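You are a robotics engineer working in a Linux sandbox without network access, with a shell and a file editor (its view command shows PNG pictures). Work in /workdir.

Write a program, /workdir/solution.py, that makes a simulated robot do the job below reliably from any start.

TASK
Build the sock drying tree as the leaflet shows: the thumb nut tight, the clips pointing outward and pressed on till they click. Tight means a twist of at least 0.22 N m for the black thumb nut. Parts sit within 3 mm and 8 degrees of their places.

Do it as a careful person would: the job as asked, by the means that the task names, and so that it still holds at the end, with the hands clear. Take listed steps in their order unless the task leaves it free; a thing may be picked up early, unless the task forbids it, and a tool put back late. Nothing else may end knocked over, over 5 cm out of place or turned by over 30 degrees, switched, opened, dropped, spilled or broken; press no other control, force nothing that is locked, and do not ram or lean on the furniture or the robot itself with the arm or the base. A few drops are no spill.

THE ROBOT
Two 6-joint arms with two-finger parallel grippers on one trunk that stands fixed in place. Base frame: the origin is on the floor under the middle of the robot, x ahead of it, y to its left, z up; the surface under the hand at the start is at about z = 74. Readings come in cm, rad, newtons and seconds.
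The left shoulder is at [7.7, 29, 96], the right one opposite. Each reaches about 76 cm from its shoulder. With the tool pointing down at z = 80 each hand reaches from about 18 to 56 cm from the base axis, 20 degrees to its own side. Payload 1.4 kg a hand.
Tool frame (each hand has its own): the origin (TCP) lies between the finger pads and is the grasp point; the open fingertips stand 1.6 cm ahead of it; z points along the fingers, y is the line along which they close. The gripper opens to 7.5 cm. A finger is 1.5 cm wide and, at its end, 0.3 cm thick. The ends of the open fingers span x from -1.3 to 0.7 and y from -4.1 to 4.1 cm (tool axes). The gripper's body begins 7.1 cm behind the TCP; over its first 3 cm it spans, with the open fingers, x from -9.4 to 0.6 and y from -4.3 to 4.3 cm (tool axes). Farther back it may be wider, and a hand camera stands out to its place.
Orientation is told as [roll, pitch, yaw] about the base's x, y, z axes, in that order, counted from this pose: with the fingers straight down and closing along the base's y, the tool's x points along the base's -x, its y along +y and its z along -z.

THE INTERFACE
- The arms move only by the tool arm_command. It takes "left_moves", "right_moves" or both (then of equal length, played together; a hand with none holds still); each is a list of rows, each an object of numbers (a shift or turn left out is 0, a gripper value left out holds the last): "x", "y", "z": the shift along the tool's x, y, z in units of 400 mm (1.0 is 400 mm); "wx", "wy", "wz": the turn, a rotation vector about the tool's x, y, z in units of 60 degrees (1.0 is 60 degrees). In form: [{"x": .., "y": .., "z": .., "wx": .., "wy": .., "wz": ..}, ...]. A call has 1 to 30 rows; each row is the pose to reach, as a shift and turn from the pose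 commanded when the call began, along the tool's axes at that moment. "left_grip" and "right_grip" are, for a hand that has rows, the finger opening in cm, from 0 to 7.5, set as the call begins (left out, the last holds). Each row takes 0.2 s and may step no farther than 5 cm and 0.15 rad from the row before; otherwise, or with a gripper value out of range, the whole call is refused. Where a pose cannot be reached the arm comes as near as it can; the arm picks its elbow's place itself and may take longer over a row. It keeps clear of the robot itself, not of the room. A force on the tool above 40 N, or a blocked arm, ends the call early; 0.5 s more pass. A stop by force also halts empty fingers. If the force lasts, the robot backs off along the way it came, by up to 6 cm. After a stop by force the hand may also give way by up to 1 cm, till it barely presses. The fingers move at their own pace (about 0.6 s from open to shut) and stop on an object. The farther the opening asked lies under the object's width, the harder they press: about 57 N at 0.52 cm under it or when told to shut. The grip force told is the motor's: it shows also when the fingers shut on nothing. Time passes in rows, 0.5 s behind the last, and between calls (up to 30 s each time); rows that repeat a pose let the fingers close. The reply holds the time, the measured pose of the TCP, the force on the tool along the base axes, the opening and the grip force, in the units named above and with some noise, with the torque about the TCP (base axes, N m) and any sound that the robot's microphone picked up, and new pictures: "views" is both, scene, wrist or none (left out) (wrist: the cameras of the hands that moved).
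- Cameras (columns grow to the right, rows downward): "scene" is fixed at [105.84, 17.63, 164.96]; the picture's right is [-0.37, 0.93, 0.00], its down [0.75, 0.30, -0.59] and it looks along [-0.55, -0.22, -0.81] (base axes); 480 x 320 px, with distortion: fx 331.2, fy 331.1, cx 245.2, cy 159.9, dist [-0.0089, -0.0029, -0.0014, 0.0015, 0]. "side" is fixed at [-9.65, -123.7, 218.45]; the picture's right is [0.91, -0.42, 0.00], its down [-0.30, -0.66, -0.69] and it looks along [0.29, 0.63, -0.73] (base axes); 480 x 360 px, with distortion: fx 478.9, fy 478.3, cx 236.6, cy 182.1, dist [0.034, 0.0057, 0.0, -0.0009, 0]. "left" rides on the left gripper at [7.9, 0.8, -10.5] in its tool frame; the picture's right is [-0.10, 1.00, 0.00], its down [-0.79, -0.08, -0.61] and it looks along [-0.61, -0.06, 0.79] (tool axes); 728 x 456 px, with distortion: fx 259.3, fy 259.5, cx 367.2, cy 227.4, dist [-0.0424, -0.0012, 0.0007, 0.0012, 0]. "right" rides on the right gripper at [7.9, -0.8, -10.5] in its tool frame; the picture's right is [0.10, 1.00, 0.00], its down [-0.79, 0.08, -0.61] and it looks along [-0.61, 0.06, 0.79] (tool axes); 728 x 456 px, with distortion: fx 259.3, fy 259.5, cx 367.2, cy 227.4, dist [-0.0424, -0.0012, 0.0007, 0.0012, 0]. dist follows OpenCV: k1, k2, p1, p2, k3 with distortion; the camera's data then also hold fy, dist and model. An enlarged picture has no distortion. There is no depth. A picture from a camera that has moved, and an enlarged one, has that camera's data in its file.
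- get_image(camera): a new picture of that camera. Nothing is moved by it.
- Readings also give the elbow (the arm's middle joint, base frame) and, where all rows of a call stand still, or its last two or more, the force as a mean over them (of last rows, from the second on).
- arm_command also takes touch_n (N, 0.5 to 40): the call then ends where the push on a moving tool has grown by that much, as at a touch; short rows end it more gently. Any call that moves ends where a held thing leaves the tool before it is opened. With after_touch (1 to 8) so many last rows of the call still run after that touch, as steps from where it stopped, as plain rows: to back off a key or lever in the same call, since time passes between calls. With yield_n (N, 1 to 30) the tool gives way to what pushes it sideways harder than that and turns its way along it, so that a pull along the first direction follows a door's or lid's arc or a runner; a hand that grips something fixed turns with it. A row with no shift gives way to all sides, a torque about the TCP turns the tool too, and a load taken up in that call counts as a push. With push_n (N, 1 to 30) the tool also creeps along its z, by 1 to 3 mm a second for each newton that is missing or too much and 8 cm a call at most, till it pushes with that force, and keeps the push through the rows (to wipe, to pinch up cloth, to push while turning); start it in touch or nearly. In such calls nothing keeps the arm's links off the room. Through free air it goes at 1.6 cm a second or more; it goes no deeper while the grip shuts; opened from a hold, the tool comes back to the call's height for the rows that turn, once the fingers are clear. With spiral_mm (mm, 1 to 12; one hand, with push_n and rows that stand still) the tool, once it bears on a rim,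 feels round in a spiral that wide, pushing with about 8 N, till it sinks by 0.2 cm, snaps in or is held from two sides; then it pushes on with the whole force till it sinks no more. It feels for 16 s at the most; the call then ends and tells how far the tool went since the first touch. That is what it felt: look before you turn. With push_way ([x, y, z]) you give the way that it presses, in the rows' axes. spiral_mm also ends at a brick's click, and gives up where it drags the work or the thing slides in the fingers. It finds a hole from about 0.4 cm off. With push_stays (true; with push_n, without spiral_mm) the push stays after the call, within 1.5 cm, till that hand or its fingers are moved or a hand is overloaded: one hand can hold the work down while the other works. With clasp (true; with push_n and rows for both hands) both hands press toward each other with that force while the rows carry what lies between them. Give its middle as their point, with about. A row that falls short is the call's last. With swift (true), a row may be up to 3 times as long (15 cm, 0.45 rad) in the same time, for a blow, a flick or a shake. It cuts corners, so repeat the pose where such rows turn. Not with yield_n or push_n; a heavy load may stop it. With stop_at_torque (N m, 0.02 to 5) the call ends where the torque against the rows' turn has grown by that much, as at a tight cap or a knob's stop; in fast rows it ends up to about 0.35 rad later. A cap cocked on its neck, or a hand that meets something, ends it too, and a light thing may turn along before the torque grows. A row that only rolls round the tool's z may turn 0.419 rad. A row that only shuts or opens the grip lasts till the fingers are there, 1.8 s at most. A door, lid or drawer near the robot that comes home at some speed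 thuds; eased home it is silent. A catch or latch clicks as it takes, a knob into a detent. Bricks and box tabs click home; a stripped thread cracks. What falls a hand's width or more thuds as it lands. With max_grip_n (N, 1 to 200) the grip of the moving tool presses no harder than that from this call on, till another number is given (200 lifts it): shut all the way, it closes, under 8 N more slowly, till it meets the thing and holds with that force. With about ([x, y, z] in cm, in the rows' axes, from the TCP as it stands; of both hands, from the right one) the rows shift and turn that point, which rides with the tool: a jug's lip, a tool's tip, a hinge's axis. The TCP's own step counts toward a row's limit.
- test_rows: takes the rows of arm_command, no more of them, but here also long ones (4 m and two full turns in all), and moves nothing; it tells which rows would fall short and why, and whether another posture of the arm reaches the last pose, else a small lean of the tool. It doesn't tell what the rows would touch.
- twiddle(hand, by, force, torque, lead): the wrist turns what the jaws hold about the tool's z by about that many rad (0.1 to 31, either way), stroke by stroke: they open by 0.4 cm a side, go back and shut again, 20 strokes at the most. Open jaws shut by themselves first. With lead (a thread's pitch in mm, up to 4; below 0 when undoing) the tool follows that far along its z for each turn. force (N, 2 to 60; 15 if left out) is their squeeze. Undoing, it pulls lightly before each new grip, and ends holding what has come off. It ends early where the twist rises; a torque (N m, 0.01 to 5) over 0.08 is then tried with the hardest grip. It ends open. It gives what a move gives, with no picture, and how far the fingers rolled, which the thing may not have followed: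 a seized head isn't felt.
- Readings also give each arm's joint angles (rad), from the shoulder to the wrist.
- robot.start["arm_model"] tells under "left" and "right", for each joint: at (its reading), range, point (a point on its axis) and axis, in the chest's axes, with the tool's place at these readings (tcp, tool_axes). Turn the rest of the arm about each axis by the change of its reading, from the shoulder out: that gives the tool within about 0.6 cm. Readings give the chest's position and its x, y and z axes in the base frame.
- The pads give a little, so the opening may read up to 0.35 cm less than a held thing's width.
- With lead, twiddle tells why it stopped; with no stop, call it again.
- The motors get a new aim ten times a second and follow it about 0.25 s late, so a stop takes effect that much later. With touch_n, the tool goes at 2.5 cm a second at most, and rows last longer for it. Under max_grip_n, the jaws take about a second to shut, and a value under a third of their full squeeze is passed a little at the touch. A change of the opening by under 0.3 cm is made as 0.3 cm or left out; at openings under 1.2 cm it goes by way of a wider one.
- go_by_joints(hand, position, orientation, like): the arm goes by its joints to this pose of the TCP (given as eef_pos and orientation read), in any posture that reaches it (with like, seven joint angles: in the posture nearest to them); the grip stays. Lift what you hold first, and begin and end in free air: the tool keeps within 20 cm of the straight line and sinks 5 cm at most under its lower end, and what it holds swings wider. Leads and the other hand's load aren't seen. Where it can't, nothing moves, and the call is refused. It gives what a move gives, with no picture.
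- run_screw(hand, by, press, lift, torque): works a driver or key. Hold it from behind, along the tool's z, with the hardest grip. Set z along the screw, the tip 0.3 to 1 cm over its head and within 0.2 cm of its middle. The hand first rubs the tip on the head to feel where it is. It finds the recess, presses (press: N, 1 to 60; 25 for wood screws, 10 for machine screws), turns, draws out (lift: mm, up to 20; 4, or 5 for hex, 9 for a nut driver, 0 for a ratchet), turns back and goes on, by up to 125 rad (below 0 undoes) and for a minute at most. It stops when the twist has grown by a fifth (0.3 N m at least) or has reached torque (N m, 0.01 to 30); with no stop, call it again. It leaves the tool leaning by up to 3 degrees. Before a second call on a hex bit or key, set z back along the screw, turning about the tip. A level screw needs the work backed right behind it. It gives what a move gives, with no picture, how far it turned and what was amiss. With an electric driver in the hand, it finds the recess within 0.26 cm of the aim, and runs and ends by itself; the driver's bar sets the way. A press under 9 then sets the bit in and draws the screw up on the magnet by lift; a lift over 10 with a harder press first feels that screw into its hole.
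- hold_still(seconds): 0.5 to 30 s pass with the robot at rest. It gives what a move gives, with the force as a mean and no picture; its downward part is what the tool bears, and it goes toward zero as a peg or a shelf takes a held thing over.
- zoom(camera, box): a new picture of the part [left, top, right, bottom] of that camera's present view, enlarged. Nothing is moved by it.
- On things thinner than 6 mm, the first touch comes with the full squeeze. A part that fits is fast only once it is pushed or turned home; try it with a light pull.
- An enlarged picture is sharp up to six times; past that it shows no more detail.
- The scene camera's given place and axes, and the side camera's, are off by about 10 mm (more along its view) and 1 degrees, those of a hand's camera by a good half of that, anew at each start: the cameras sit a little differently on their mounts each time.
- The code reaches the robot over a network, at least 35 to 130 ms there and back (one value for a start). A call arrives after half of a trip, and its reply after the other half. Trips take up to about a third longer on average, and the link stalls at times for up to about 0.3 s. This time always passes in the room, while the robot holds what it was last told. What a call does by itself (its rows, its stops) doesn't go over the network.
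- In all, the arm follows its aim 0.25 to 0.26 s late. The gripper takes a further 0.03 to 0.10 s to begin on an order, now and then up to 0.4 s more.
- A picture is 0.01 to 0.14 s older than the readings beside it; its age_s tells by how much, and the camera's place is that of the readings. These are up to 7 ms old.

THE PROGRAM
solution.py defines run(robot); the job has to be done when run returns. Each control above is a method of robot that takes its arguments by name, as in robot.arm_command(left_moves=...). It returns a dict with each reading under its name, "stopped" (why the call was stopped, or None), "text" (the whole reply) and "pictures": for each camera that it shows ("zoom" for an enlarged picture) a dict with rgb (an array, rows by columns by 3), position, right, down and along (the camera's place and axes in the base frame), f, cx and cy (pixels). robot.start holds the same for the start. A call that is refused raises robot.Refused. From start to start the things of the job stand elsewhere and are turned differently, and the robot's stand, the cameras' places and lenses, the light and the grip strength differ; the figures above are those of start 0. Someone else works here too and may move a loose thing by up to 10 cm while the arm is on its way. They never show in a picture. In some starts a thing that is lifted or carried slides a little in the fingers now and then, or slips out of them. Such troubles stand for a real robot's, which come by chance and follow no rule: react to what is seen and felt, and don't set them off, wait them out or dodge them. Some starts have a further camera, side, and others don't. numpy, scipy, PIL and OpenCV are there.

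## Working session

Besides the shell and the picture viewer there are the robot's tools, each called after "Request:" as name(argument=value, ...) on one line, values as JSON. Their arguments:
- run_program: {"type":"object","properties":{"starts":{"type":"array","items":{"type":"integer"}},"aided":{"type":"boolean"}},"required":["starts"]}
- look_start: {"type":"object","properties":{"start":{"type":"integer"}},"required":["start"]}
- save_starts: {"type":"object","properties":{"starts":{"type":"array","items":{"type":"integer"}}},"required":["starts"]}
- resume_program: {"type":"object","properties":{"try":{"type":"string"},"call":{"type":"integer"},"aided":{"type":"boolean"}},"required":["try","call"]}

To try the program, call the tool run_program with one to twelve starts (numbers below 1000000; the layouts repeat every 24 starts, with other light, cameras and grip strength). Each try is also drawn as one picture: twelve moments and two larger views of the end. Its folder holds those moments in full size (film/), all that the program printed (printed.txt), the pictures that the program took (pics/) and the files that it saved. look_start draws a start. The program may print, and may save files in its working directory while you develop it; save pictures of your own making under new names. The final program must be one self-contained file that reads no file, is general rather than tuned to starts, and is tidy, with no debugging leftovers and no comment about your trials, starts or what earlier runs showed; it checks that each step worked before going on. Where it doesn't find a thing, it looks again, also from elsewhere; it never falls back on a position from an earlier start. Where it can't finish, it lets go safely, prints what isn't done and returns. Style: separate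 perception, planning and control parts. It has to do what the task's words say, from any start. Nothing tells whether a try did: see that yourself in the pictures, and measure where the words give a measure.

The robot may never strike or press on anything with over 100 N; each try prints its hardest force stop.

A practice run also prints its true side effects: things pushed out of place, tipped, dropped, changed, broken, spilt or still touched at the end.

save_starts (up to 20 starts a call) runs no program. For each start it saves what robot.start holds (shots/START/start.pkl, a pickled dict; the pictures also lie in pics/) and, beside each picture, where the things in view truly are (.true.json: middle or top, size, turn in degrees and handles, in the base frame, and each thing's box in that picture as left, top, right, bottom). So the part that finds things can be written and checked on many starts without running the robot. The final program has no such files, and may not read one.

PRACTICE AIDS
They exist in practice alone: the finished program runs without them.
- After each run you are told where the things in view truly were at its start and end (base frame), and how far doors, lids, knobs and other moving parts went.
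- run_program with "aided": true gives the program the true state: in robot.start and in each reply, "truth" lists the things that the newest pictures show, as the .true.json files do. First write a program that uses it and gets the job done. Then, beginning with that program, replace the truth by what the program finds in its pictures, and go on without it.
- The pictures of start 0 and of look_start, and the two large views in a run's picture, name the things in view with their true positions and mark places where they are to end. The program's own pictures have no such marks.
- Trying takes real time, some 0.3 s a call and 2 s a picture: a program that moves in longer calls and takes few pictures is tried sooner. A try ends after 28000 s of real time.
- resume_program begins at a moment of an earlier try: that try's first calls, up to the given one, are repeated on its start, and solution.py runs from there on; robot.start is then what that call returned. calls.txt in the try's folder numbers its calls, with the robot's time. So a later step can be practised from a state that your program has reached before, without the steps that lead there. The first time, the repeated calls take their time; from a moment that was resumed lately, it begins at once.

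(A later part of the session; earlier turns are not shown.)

View /workdir/v.png

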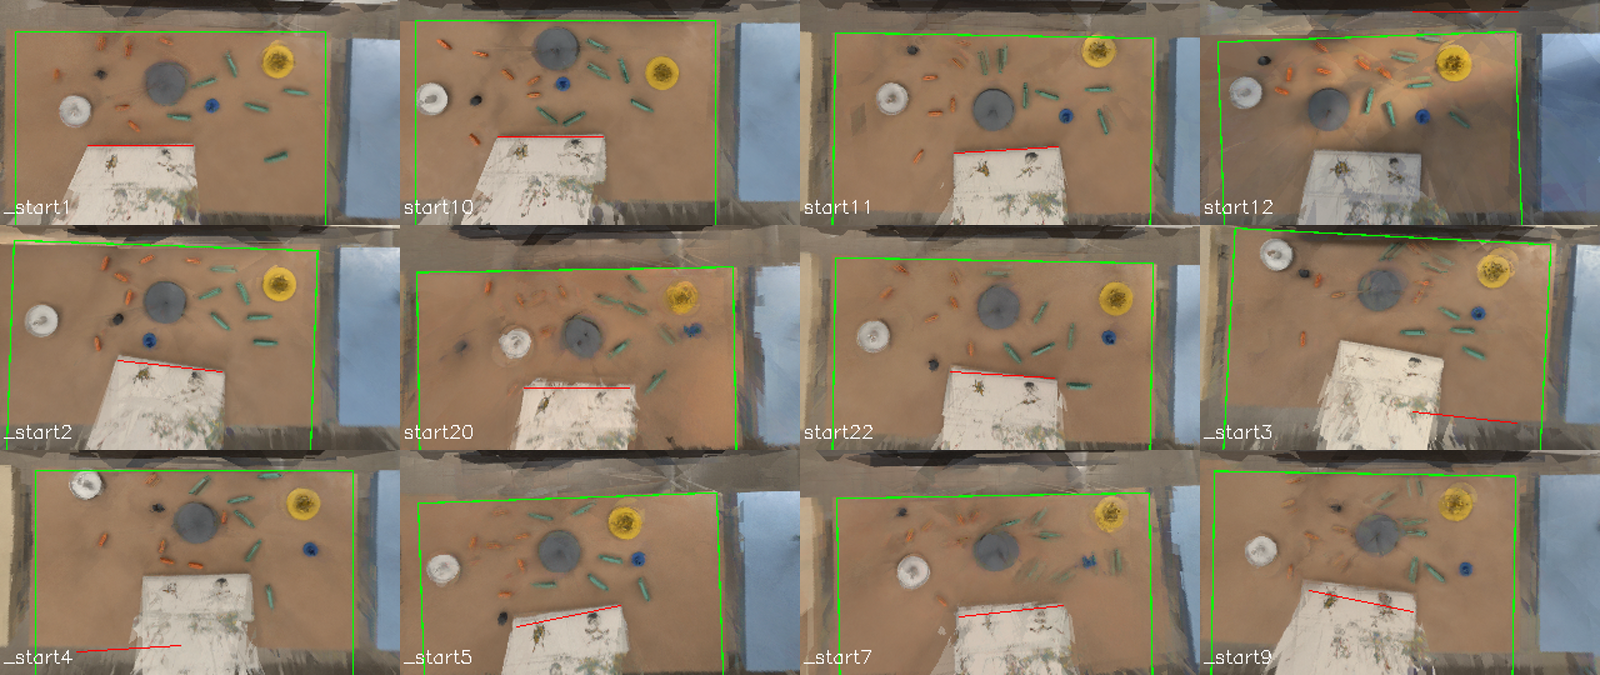

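```bash
cd /workdir && wc -l src/*.py && cat src/a_geom.py src/b_shape.py src/c_parts.py
```

```text
   118 src/a_geom.py
   120 src/b_shape.py
   182 src/c_parts.py
   109 src/d_robot.py
   355 src/e_vision.py
   164 src/f_world.py
   197 src/g_eyes.py
   359 src/h_plan.py
   167 src/i_hand.py
   462 src/j_job.py
  2233 total
"""Builds the sock drying tree: drip collar, hub, six arms, clamp collar, thumb nut, six clips.

Lengths are in cm, angles in rad, poses are 4 x 4 matrices in the base frame.
"""
import itertools
import math
from dataclasses import dataclass
from functools import cached_property, lru_cache, partial

import cv2
import numpy as np
from scipy.ndimage import gaussian_filter1d
from scipy.sparse.csgraph import dijkstra
from scipy.spatial import ConvexHull
from scipy.spatial.transform import Rotation

# ======================================================================================
# Geometry
# ======================================================================================

DEG = math.pi / 180
UP = np.array([0.0, 0.0, 1.0])
TABLE = 74.0
FINGERS_DOWN = np.diag([-1.0, 1.0, -1.0, 1.0])


def pose(position=(0, 0, 0), turn=(0, 0, 0)):
    """A pose from a position and a rotation vector."""
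    T = np.eye(4)
    T[:3, :3] = cv2.Rodrigues(np.array(turn, float))[0]
    T[:3, 3] = position
    return T


def upright(position, yaw=0.0):
    return pose(position, (0, 0, yaw))


def tool_pose(position, yaw=0.0, pitch=0.0, roll=0.0):
    """The fingers point down, and with a positive pitch also along the heading `yaw`."""
    return upright(position, yaw) @ pose(turn=(roll, 0, 0)) @ pose(turn=(0, -pitch, 0)) @ FINGERS_DOWN


def inverse(T):
    out = np.eye(4)
    out[:3, :3] = T[:3, :3].T
    out[:3, 3] = -T[:3, :3].T @ T[:3, 3]
    return out


def apply(T, points):
    return np.asarray(points, float) @ T[:3, :3].T + T[:3, 3]


def shifted(T, shift):
    out = T.copy()
    out[..., :3, 3] += shift
    return out


def turn_of(T):
    return Rotation.from_matrix(T[:3, :3]).as_rotvec()


def between(A, B):
    """Shift and turn, along the parent's axes, that lead from pose A to pose B."""
    return np.r_[B[:3, 3] - A[:3, 3], turn_of(B[:3, :3] @ A[:3, :3].T)]


def nudged(T, step):
    """The pose after a shift and a turn about its own origin, along the parent's axes."""
    out = pose(T[:3, 3] + step[:3], step[3:])
    out[:3, :3] = out[:3, :3] @ T[:3, :3]
    return out


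def turned_about(T, point, turn):
    """The pose after a turn, along the parent's axes, about a point given in its own frame."""
    out = nudged(T, np.r_[0, 0, 0, turn])
    return shifted(out, apply(T, point) - apply(out, point))


def lever(arm):
    """Maps the shift and turn of a rigid body at one point to those at a point so far away."""
    return np.block([[np.eye(3), np.cross(np.eye(3), arm).T], [np.zeros((3, 3)), np.eye(3)]])


def spread_of(T, shifts, turns):
    """Covariance of a pose whose standard deviations are given along the axes of T."""
    axes = np.kron(np.eye(2), T[:3, :3])
    return axes @ np.diag(np.r_[shifts, turns] ** 2) @ axes.T


def yaw_of(T):
    return math.atan2(T[1, 0] - T[0, 1], T[0, 0] + T[1, 1])


def tilt_of(T):
    return math.acos(min(1.0, max(-1.0, T[2, 2])))


def wrap(angle, period=2 * math.pi):
    return (angle + period / 2) % period - period / 2


def heading(angle):
    return np.array([math.cos(angle), math.sin(angle), 0.0])


def norm(v):
    return float(np.linalg.norm(v))


def apart(a, b):
    """Level distance of two points."""
    return math.hypot(a[0] - b[0], a[1] - b[1])


class Shape:
    """The edges that a camera sees of a thing, and the solids that hide what is behind them."""

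    def __init__(self, colour, spacing, coloured_up_to=math.inf, roughness=0.04):
        self.colour, self.spacing, self.coloured_up_to, self.roughness = colour, spacing, coloured_up_to, roughness
        self.points, self.tangents = np.zeros((0, 3)), np.zeros((0, 3))
        self.flanks = np.zeros((0, 4))      # x, y, z, radius: where round faces show an outline
        self.rims = []                      # share of the points, half height of the straight face, rounding
        self.cylinders = []                 # x, y, radius, bottom, top
        self.hulls = []                     # face equations of convex solids
        self.corners = []                   # corner points of every solid

    def _add(self, points, tangents):
        self.points = np.vstack([self.points, points])
        self.tangents = np.vstack([self.tangents, tangents])

    def _shares(self, length, least=1):
        count = max(least, round(length / self.spacing))
        return (np.arange(count) + 0.5) / count

    def line(self, a, b):
        span = np.subtract(b, a)
        shares = self._shares(norm(span))
        self._add(np.array(a) + shares[:, None] * span, np.tile(span / norm(span), (len(shares), 1)))

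    def path(self, corners, closed=False):
        for k in range(0 if closed else 1, len(corners)):
            self.line(corners[k - 1], corners[k])

    def ring(self, radius, z, at=(0, 0), gap=0.0):
        """A level circle, left open by `gap` to both sides of the x axis."""
        angle = gap + 2 * (math.pi - gap) * self._shares(2 * (math.pi - gap) * radius, 10)
        c, s, zero = np.cos(angle), np.sin(angle), np.zeros_like(angle)
        self._add(np.c_[at[0] + radius * c, at[1] + radius * s, z + zero], np.c_[-s, c, zero])

    def cylinder(self, radius, z0, z1, at=(0, 0)):
        self.cylinders.append((*at, radius, z0, z1))
        self.corners.append(np.array([radius * heading(k * 10 * DEG) + (*at, z) for k in range(36) for z in (z0, z1)]))

    def rod(self, radius, z0, z1, at=(0, 0)):
        """A cylinder whose flanks count as edges."""
        self.flanks = np.vstack([self.flanks, [(*at, z0 + s * (z1 - z0), radius) for s in self._shares(z1 - z0)]])
        self.cylinder(radius, z0, z1, at)

    def rounded_disc(self, radius, z0, z1, rounding):
        """A disc that shows no edge but its outline."""
        first = len(self.points)
        self.ring(radius, (z0 + z1) / 2)
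        self.rims.append((slice(first, len(self.points)), (z1 - z0) / 2 - rounding, rounding))
        self.rod(radius, z0 + rounding, z1 - rounding)
        self.cylinder(radius - 0.35 * rounding, z0 + 0.28 * rounding, z1 - 0.28 * rounding)

    def hull(self, corners):
        self.hulls.append(np.unique(ConvexHull(corners).equations.round(6), axis=0))
        self.corners.append(np.array(corners, float))

    def prism(self, outline, z0, z1):
        self.hull([(x, y, z) for x, y, *_ in outline for z in (z0, z1)])

    @cached_property
    def bounds(self):
        """Middle and radius of a ball round the shape."""
        corners = np.vstack(self.corners)
        middle = (corners.min(0) + corners.max(0)) / 2
        return middle, np.linalg.norm(corners - middle, axis=1).max()

    def edges(self, eye):
        """Points and tangents of all edges and outlines for a camera at `eye`."""
        points = self.points.copy()
        for share, half, rounding in self.rims:
            outward, sight = np.cross(self.tangents[share], UP), eye - points[share]
            slope = np.arctan2(-(sight * outward).sum(1), sight[:, 2])[:, None]
            points[share] += rounding * (np.cos(slope) - 1) * outward + (half * np.sign(slope) + rounding * np.sin(slope)) * UP
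        x, y, z, radius = self.flanks.T
        towards = np.arctan2(eye[1] - y, eye[0] - x)
        spread = np.arccos(np.minimum(radius / (np.hypot(eye[0] - x, eye[1] - y) + 1e-9), 1))
        outlines = [np.c_[x + radius * np.cos(a), y + radius * np.sin(a), z] for a in (towards + spread, towards - spread)]
        return np.vstack([points, *outlines]), np.vstack([self.tangents, np.tile(UP, (2 * len(x), 1))])

    def hides(self, eye, targets, grow):
        """Which of the targets lie in or behind the solids, these grown by a margin."""
        rays = targets - eye
        rays = np.where(np.abs(rays) < 1e-9, 1e-9, rays)
        hidden = np.zeros(len(rays), bool)
        for x, y, radius, z0, z1 in self.cylinders:
            offset = eye[:2] - (x, y)
            a, b = (rays[:, :2] ** 2).sum(1), rays[:, :2] @ offset
            square = b * b - a * (offset @ offset - (radius + grow) ** 2)
            root = np.sqrt(np.maximum(square, 0))
            t0, t1 = (z0 - grow - eye[2]) / rays[:, 2], (z1 + grow - eye[2]) / rays[:, 2]
            enter = np.maximum((-b - root) / a, np.minimum(t0, t1))
            leave = np.minimum((-b + root) / a, np.maximum(t0, t1))
            hidden |= (square > 0) & (enter < leave) & (leave > 0) & (enter < 1)
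        for faces in self.hulls:
            rate = rays @ faces[:, :3].T
            t = -(faces[:, :3] @ eye + faces[:, 3] - grow) / np.where(rate == 0, 1e-12, rate)
            enter, leave = np.where(rate < 0, t, -np.inf).max(1), np.where(rate >= 0, t, np.inf).min(1)
            hidden |= (enter < leave) & (leave > 0) & (enter < 1)
        return hidden


def hexagon(across_flats, z):
    return [across_flats / math.sqrt(3) * heading((30 + 60 * k) * DEG) + z * UP for k in range(6)]


def block(place, z0, z1, radius=0.0, half_length=0.0, half_width=0.0):
    """An obstacle: a rectangle with rounded corners, drawn out along the z axis of its place."""
    return np.r_[inverse(place @ pose((0, 0, (z0 + z1) / 2)))[:3].ravel(), half_length, half_width, radius, (z1 - z0) / 2]


def distances(points, blocks):
    """Signed distance of each point from each block."""
    blocks = np.asarray(blocks, np.float32)
    points = np.concatenate([points, np.ones_like(points[..., :1])], -1).astype(np.float32)
    x, y, z = (np.abs(points @ blocks[:, k:k + 4].T) for k in (0, 4, 8))
    x, y, z = x - blocks[:, 12], y - blocks[:, 13], z - blocks[:, 15]
    flat = np.sqrt(np.maximum(x, 0) ** 2 + np.maximum(y, 0) ** 2) + np.minimum(np.maximum(x, y), 0) - blocks[:, 14]
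    return np.sqrt(np.maximum(flat, 0) ** 2 + np.maximum(z, 0) ** 2) + np.minimum(np.maximum(flat, z), 0)


# ======================================================================================
# The parts of the kit. Each has its origin at the foot of its bore, with z up.
# ======================================================================================

BASE_TOP, POST_TOP, HEX_TOP, STUD_TOP = 1.8, 12.0, 16.0, 18.2       # on the stand
DISC_TOP, PIN_RADIUS, PIN_TOP, SLEEVE_TOP = 0.6, 1.9, 1.89, 4.2     # on the hub
ARM_HEIGHT, PEG_AT, LEDGE_TOP, PEG_TOP = 1.4, 8.51, 0.436, 1.378    # on an arm
CLAMP_FOOT, CLAMP_TOP = DISC_TOP + ARM_HEIGHT, 2.4                  # on the hub, on itself
THREAD, PITCH = 0.56, 0.1                                           # how far the nut is screwed, in all and in a turn
LEAFLET_WIDTH, LEAFLET_HEIGHT, LEAFLET_LEAN = 42.0, 32.0, 27 * DEG


def stand_shape():
    shape = Shape("grey", 0.3, coloured_up_to=BASE_TOP - 0.01)
    shape.rounded_disc(8.0, 0, BASE_TOP, 0.3)
    shape.spacing = 0.2
    shape.rod(0.785, BASE_TOP, POST_TOP)
    shape.ring(0.785, BASE_TOP + 0.03)
    shape.ring(0.785, POST_TOP)
    shape.cylinder(0.55, POST_TOP, HEX_TOP)
    shape.rod(0.29, HEX_TOP + 0.1, STUD_TOP - 0.15)
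    shape.ring(0.18, STUD_TOP)
    return shape


def drip_shape():
    shape = Shape("white", 0.3)
    section = ((6.15, 1.22), (5.885, 1.22), (5.88, 0.0), (5.59, 0.42))
    for radius, z in section:
        shape.ring(radius, z)
    for k in range(20):
        shape.hull([r * heading(a * 18 * DEG) + z * UP for a in (k, k + 1) for r, z in section])
    shape.cylinder(5.88, 0, 0.42)
    shape.spacing = 0.2
    shape.rod(1.49, 0.42, 3.0)
    for radius, z in ((1.49, 3.0), (0.835, 3.0), (1.49, 0.42)):
        shape.ring(radius, z)
    return shape


def hub_shape():
    shape = Shape("yellow", 0.3)
    shape.ring(6.6, 0.49)
    shape.ring(6.6, 0.05)
    shape.rod(6.6, 0.05, 0.49)
    shape.cylinder(6.3, 0, DISC_TOP)
    shape.rod(1.0, DISC_TOP, SLEEVE_TOP - 0.11)
    shape.ring(1.0, SLEEVE_TOP - 0.11)
    shape.path(hexagon(1.05, SLEEVE_TOP), closed=True)
    wedge = ((2.785, -0.805, 0), (3.607, -1.293, 0), (3.607, 1.293, 0), (2.785, 0.805, 0))
    for k in range(6):
        outline = apply(upright((0, 0, 0), (30 + 60 * k) * DEG), wedge)
        shape.path(outline + 1.56 * UP, closed=True)
        shape.path(outline + DISC_TOP * UP, closed=True)
        shape.prism(outline, DISC_TOP, 1.56)
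        pin = PIN_RADIUS * heading(60 * k * DEG)[:2]
        shape.ring(0.2, PIN_TOP, pin)
        shape.cylinder(0.2, DISC_TOP, PIN_TOP, pin)
    return shape


def arm_shape():
    shape = Shape("green", 0.12)
    half, end = 0.58, 9.29
    top = ((0.5, 1.35), (3.0, 1.357), (4.4, 1.331), (5.8, 1.202), (7.58, 1.047))
    shape.ring(0.71, 1.343, gap=0.95)
    shape.ring(0.71, 0, gap=0.95)
    shape.ring(0.338, 1.31)
    shape.rod(0.71, 0, 1.31)
    step = (top[-1], (top[-1][0], LEDGE_TOP), (end, LEDGE_TOP), (end, 0))
    for y in (half, -half):
        shape.path([(x, y, z) for x, z in top + step[1:] + ((0.5, 0),)])
    for x, z in step:
        shape.line((x, half, z), (x, -half, z))
    for near, far in zip(top, top[1:]):
        shape.hull([(x, y, share * z) for y in (half, -half) for x, z in (near, far) for share in (0, 1)])
    shape.prism([(x, y) for x in (7.5, end) for y in (half, -half)], 0, LEDGE_TOP)
    shape.rod(0.25, LEDGE_TOP, PEG_TOP - 0.08, (PEG_AT, 0))
    shape.ring(0.168, PEG_TOP, (PEG_AT, 0))
    return shape


def clamp_shape():
    shape = Shape("blue", 0.15)
    shape.rod(2.8, 0, 0.39)
    shape.rod(1.5, 0.39, 2.4)
    for radius, z in ((2.8, 0), (2.8, 0.39), (1.5, 0.39), (1.5, 2.4), (1.047, 2.4)):
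        shape.ring(radius, z)
    return shape


def nut_shape():
    shape = Shape("dark", 0.1, roughness=0.1)
    shape.ring(1.6, 2.38)
    shape.ring(1.58, 0.05)
    shape.rod(1.665, 0.26, 2.08)
    shape.cylinder(1.58, 0.05, 2.38)
    return shape


def clip_shape():
    shape = Shape("orange", 0.08)
    top = 1.157
    shape.ring(0.665, 1.14, gap=0.9)
    shape.ring(0.665, 0, gap=0.9)
    shape.ring(0.294, 1.11)
    shape.rod(0.665, 0, 1.11)
    side = [(0.45, 0.594), (3.64, 0.70), (5.03, 0.30)]
    outline = side + [(x, -y) for x, y in reversed(side)]
    for z in (0, top):
        shape.path([(x, y, z) for x, y in outline])
    for x, y in outline[1:-1]:
        shape.line((x, y, 0), (x, y, top))
    shape.prism(outline, 0, top - 0.01)
    shape.path([(2.2, 0.1, top), (0.674, 0.1, top), (0.674, -0.1, top), (2.2, -0.1, top)])
    for sign in (1, -1):
        shape.path([(2.89, sign * 0.1, top), (3.125, sign * 0.335, top), (3.4, sign * 0.06, top)])
    return shape


@dataclass(eq=False)
class Kind:
    name: str
    shape: Shape
    count: int
    period: float           # the turn after which it looks the same; 0 for a round part
    length: float           # seen from above
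    middle: tuple           # of its coloured body
    solids: tuple           # for keeping clear: x from, x to, radius, top

    def blocks(self, place):
        return [block(place @ pose(((x0 + x1) / 2, 0, 0)), 0, top, radius, (x1 - x0) / 2) for x0, x1, radius, top in self.solids]

    def lookalikes(self, place):
        """The place, and those turned from it at which the part has the same outline but other detail."""
        return [place @ upright((0, 0, 0), turn * DEG) for turn in ((0, -12, 12, -24, 24) if 0 < self.period < 3 else (0,))]

    @cached_property
    def probes(self):
        """A few points, spread evenly over its edges."""
        points = self.shape.points
        chosen, gap = [0], np.linalg.norm(points - points[0], axis=1)
        while gap.max() > 0.7 and len(chosen) < 60:
            chosen.append(gap.argmax())
            gap = np.minimum(gap, np.linalg.norm(points - points[chosen[-1]], axis=1))
        return points[chosen]


STAND = Kind("stand", stand_shape(), 1, 0, 16.0, (0, 0, 1.2),
             ((0, 0, 8, BASE_TOP), (0, 0, 0.8, POST_TOP), (0, 0, 0.58, HEX_TOP), (0, 0, 0.3, STUD_TOP)))
DRIP = Kind("drip collar", drip_shape(), 1, 0, 12.3, (0, 0, 0.7), ((0, 0, 6.15, 1.22), (0, 0, 1.5, 3.0)))
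HUB = Kind("hub", hub_shape(), 1, 60 * DEG, 13.2, (0, 0, 0.4),
           ((0, 0, 6.6, DISC_TOP), (0, 0, 3.85, 1.56), (0, 0, 2.2, PIN_TOP), (0, 0, 1.0, SLEEVE_TOP)))
ARM = Kind("arm", arm_shape(), 6, 360 * DEG, 10.0, (4.1, 0, 0.7), ((0, 8.7, 0.65, ARM_HEIGHT),))
CLAMP = Kind("clamp collar", clamp_shape(), 1, 0, 5.6, (0, 0, 0.6), ((0, 0, 2.8, 0.4), (0, 0, 1.5, 2.4)))
NUT = Kind("thumb nut", nut_shape(), 1, 0, 3.3, (0, 0, 1.2), ((0, 0, 1.7, 2.4),))
CLIP = Kind("clip", clip_shape(), 6, 360 * DEG, 5.7, (2.1, 0, 0.6), ((0, 4.4, 0.68, 1.2),))
KINDS = (STAND, DRIP, HUB, ARM, CLAMP, NUT, CLIP)


def turned_places(height, count):
    return [upright(height * UP, 2 * math.pi * k / count) for k in range(count)]


# For each part: what it goes on, its possible places there, and the heights above such a place at which its bore meets something
MOUNTS = {
    DRIP: (STAND, turned_places(BASE_TOP, 24), [top - BASE_TOP for top in (STUD_TOP, HEX_TOP, POST_TOP)]),
    HUB: (STAND, turned_places(POST_TOP, 6), [STUD_TOP - POST_TOP, HEX_TOP - POST_TOP]),
    ARM: (HUB, [place @ pose((PIN_RADIUS, 0, 0)) for place in turned_places(DISC_TOP, 6)], [PIN_TOP - DISC_TOP]),
    CLAMP: (HUB, turned_places(CLAMP_FOOT, 24), [STUD_TOP - POST_TOP - CLAMP_FOOT, SLEEVE_TOP - CLAMP_FOOT]),
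    NUT: (CLAMP, turned_places(CLAMP_TOP, 24), [STUD_TOP - POST_TOP - CLAMP_FOOT - CLAMP_TOP]),
    CLIP: (ARM, [pose((PEG_AT, 0, LEDGE_TOP))], [PEG_TOP - LEDGE_TOP]),
}


def leaflet_blocks(foot):
    """The board and its easel, from the middle of its lower edge, with x pointing behind it."""
    board = foot @ pose(turn=(0, LEAFLET_LEAN, 0)) @ pose((5, 0, 0))
    return [block(board, 0, LEAFLET_HEIGHT + 1, 0, 5.3, LEAFLET_WIDTH / 2 + 1),
            block(foot @ pose((11, 0, 0)), 0, 8, 0, 7, LEAFLET_WIDTH / 2 + 1)]
```

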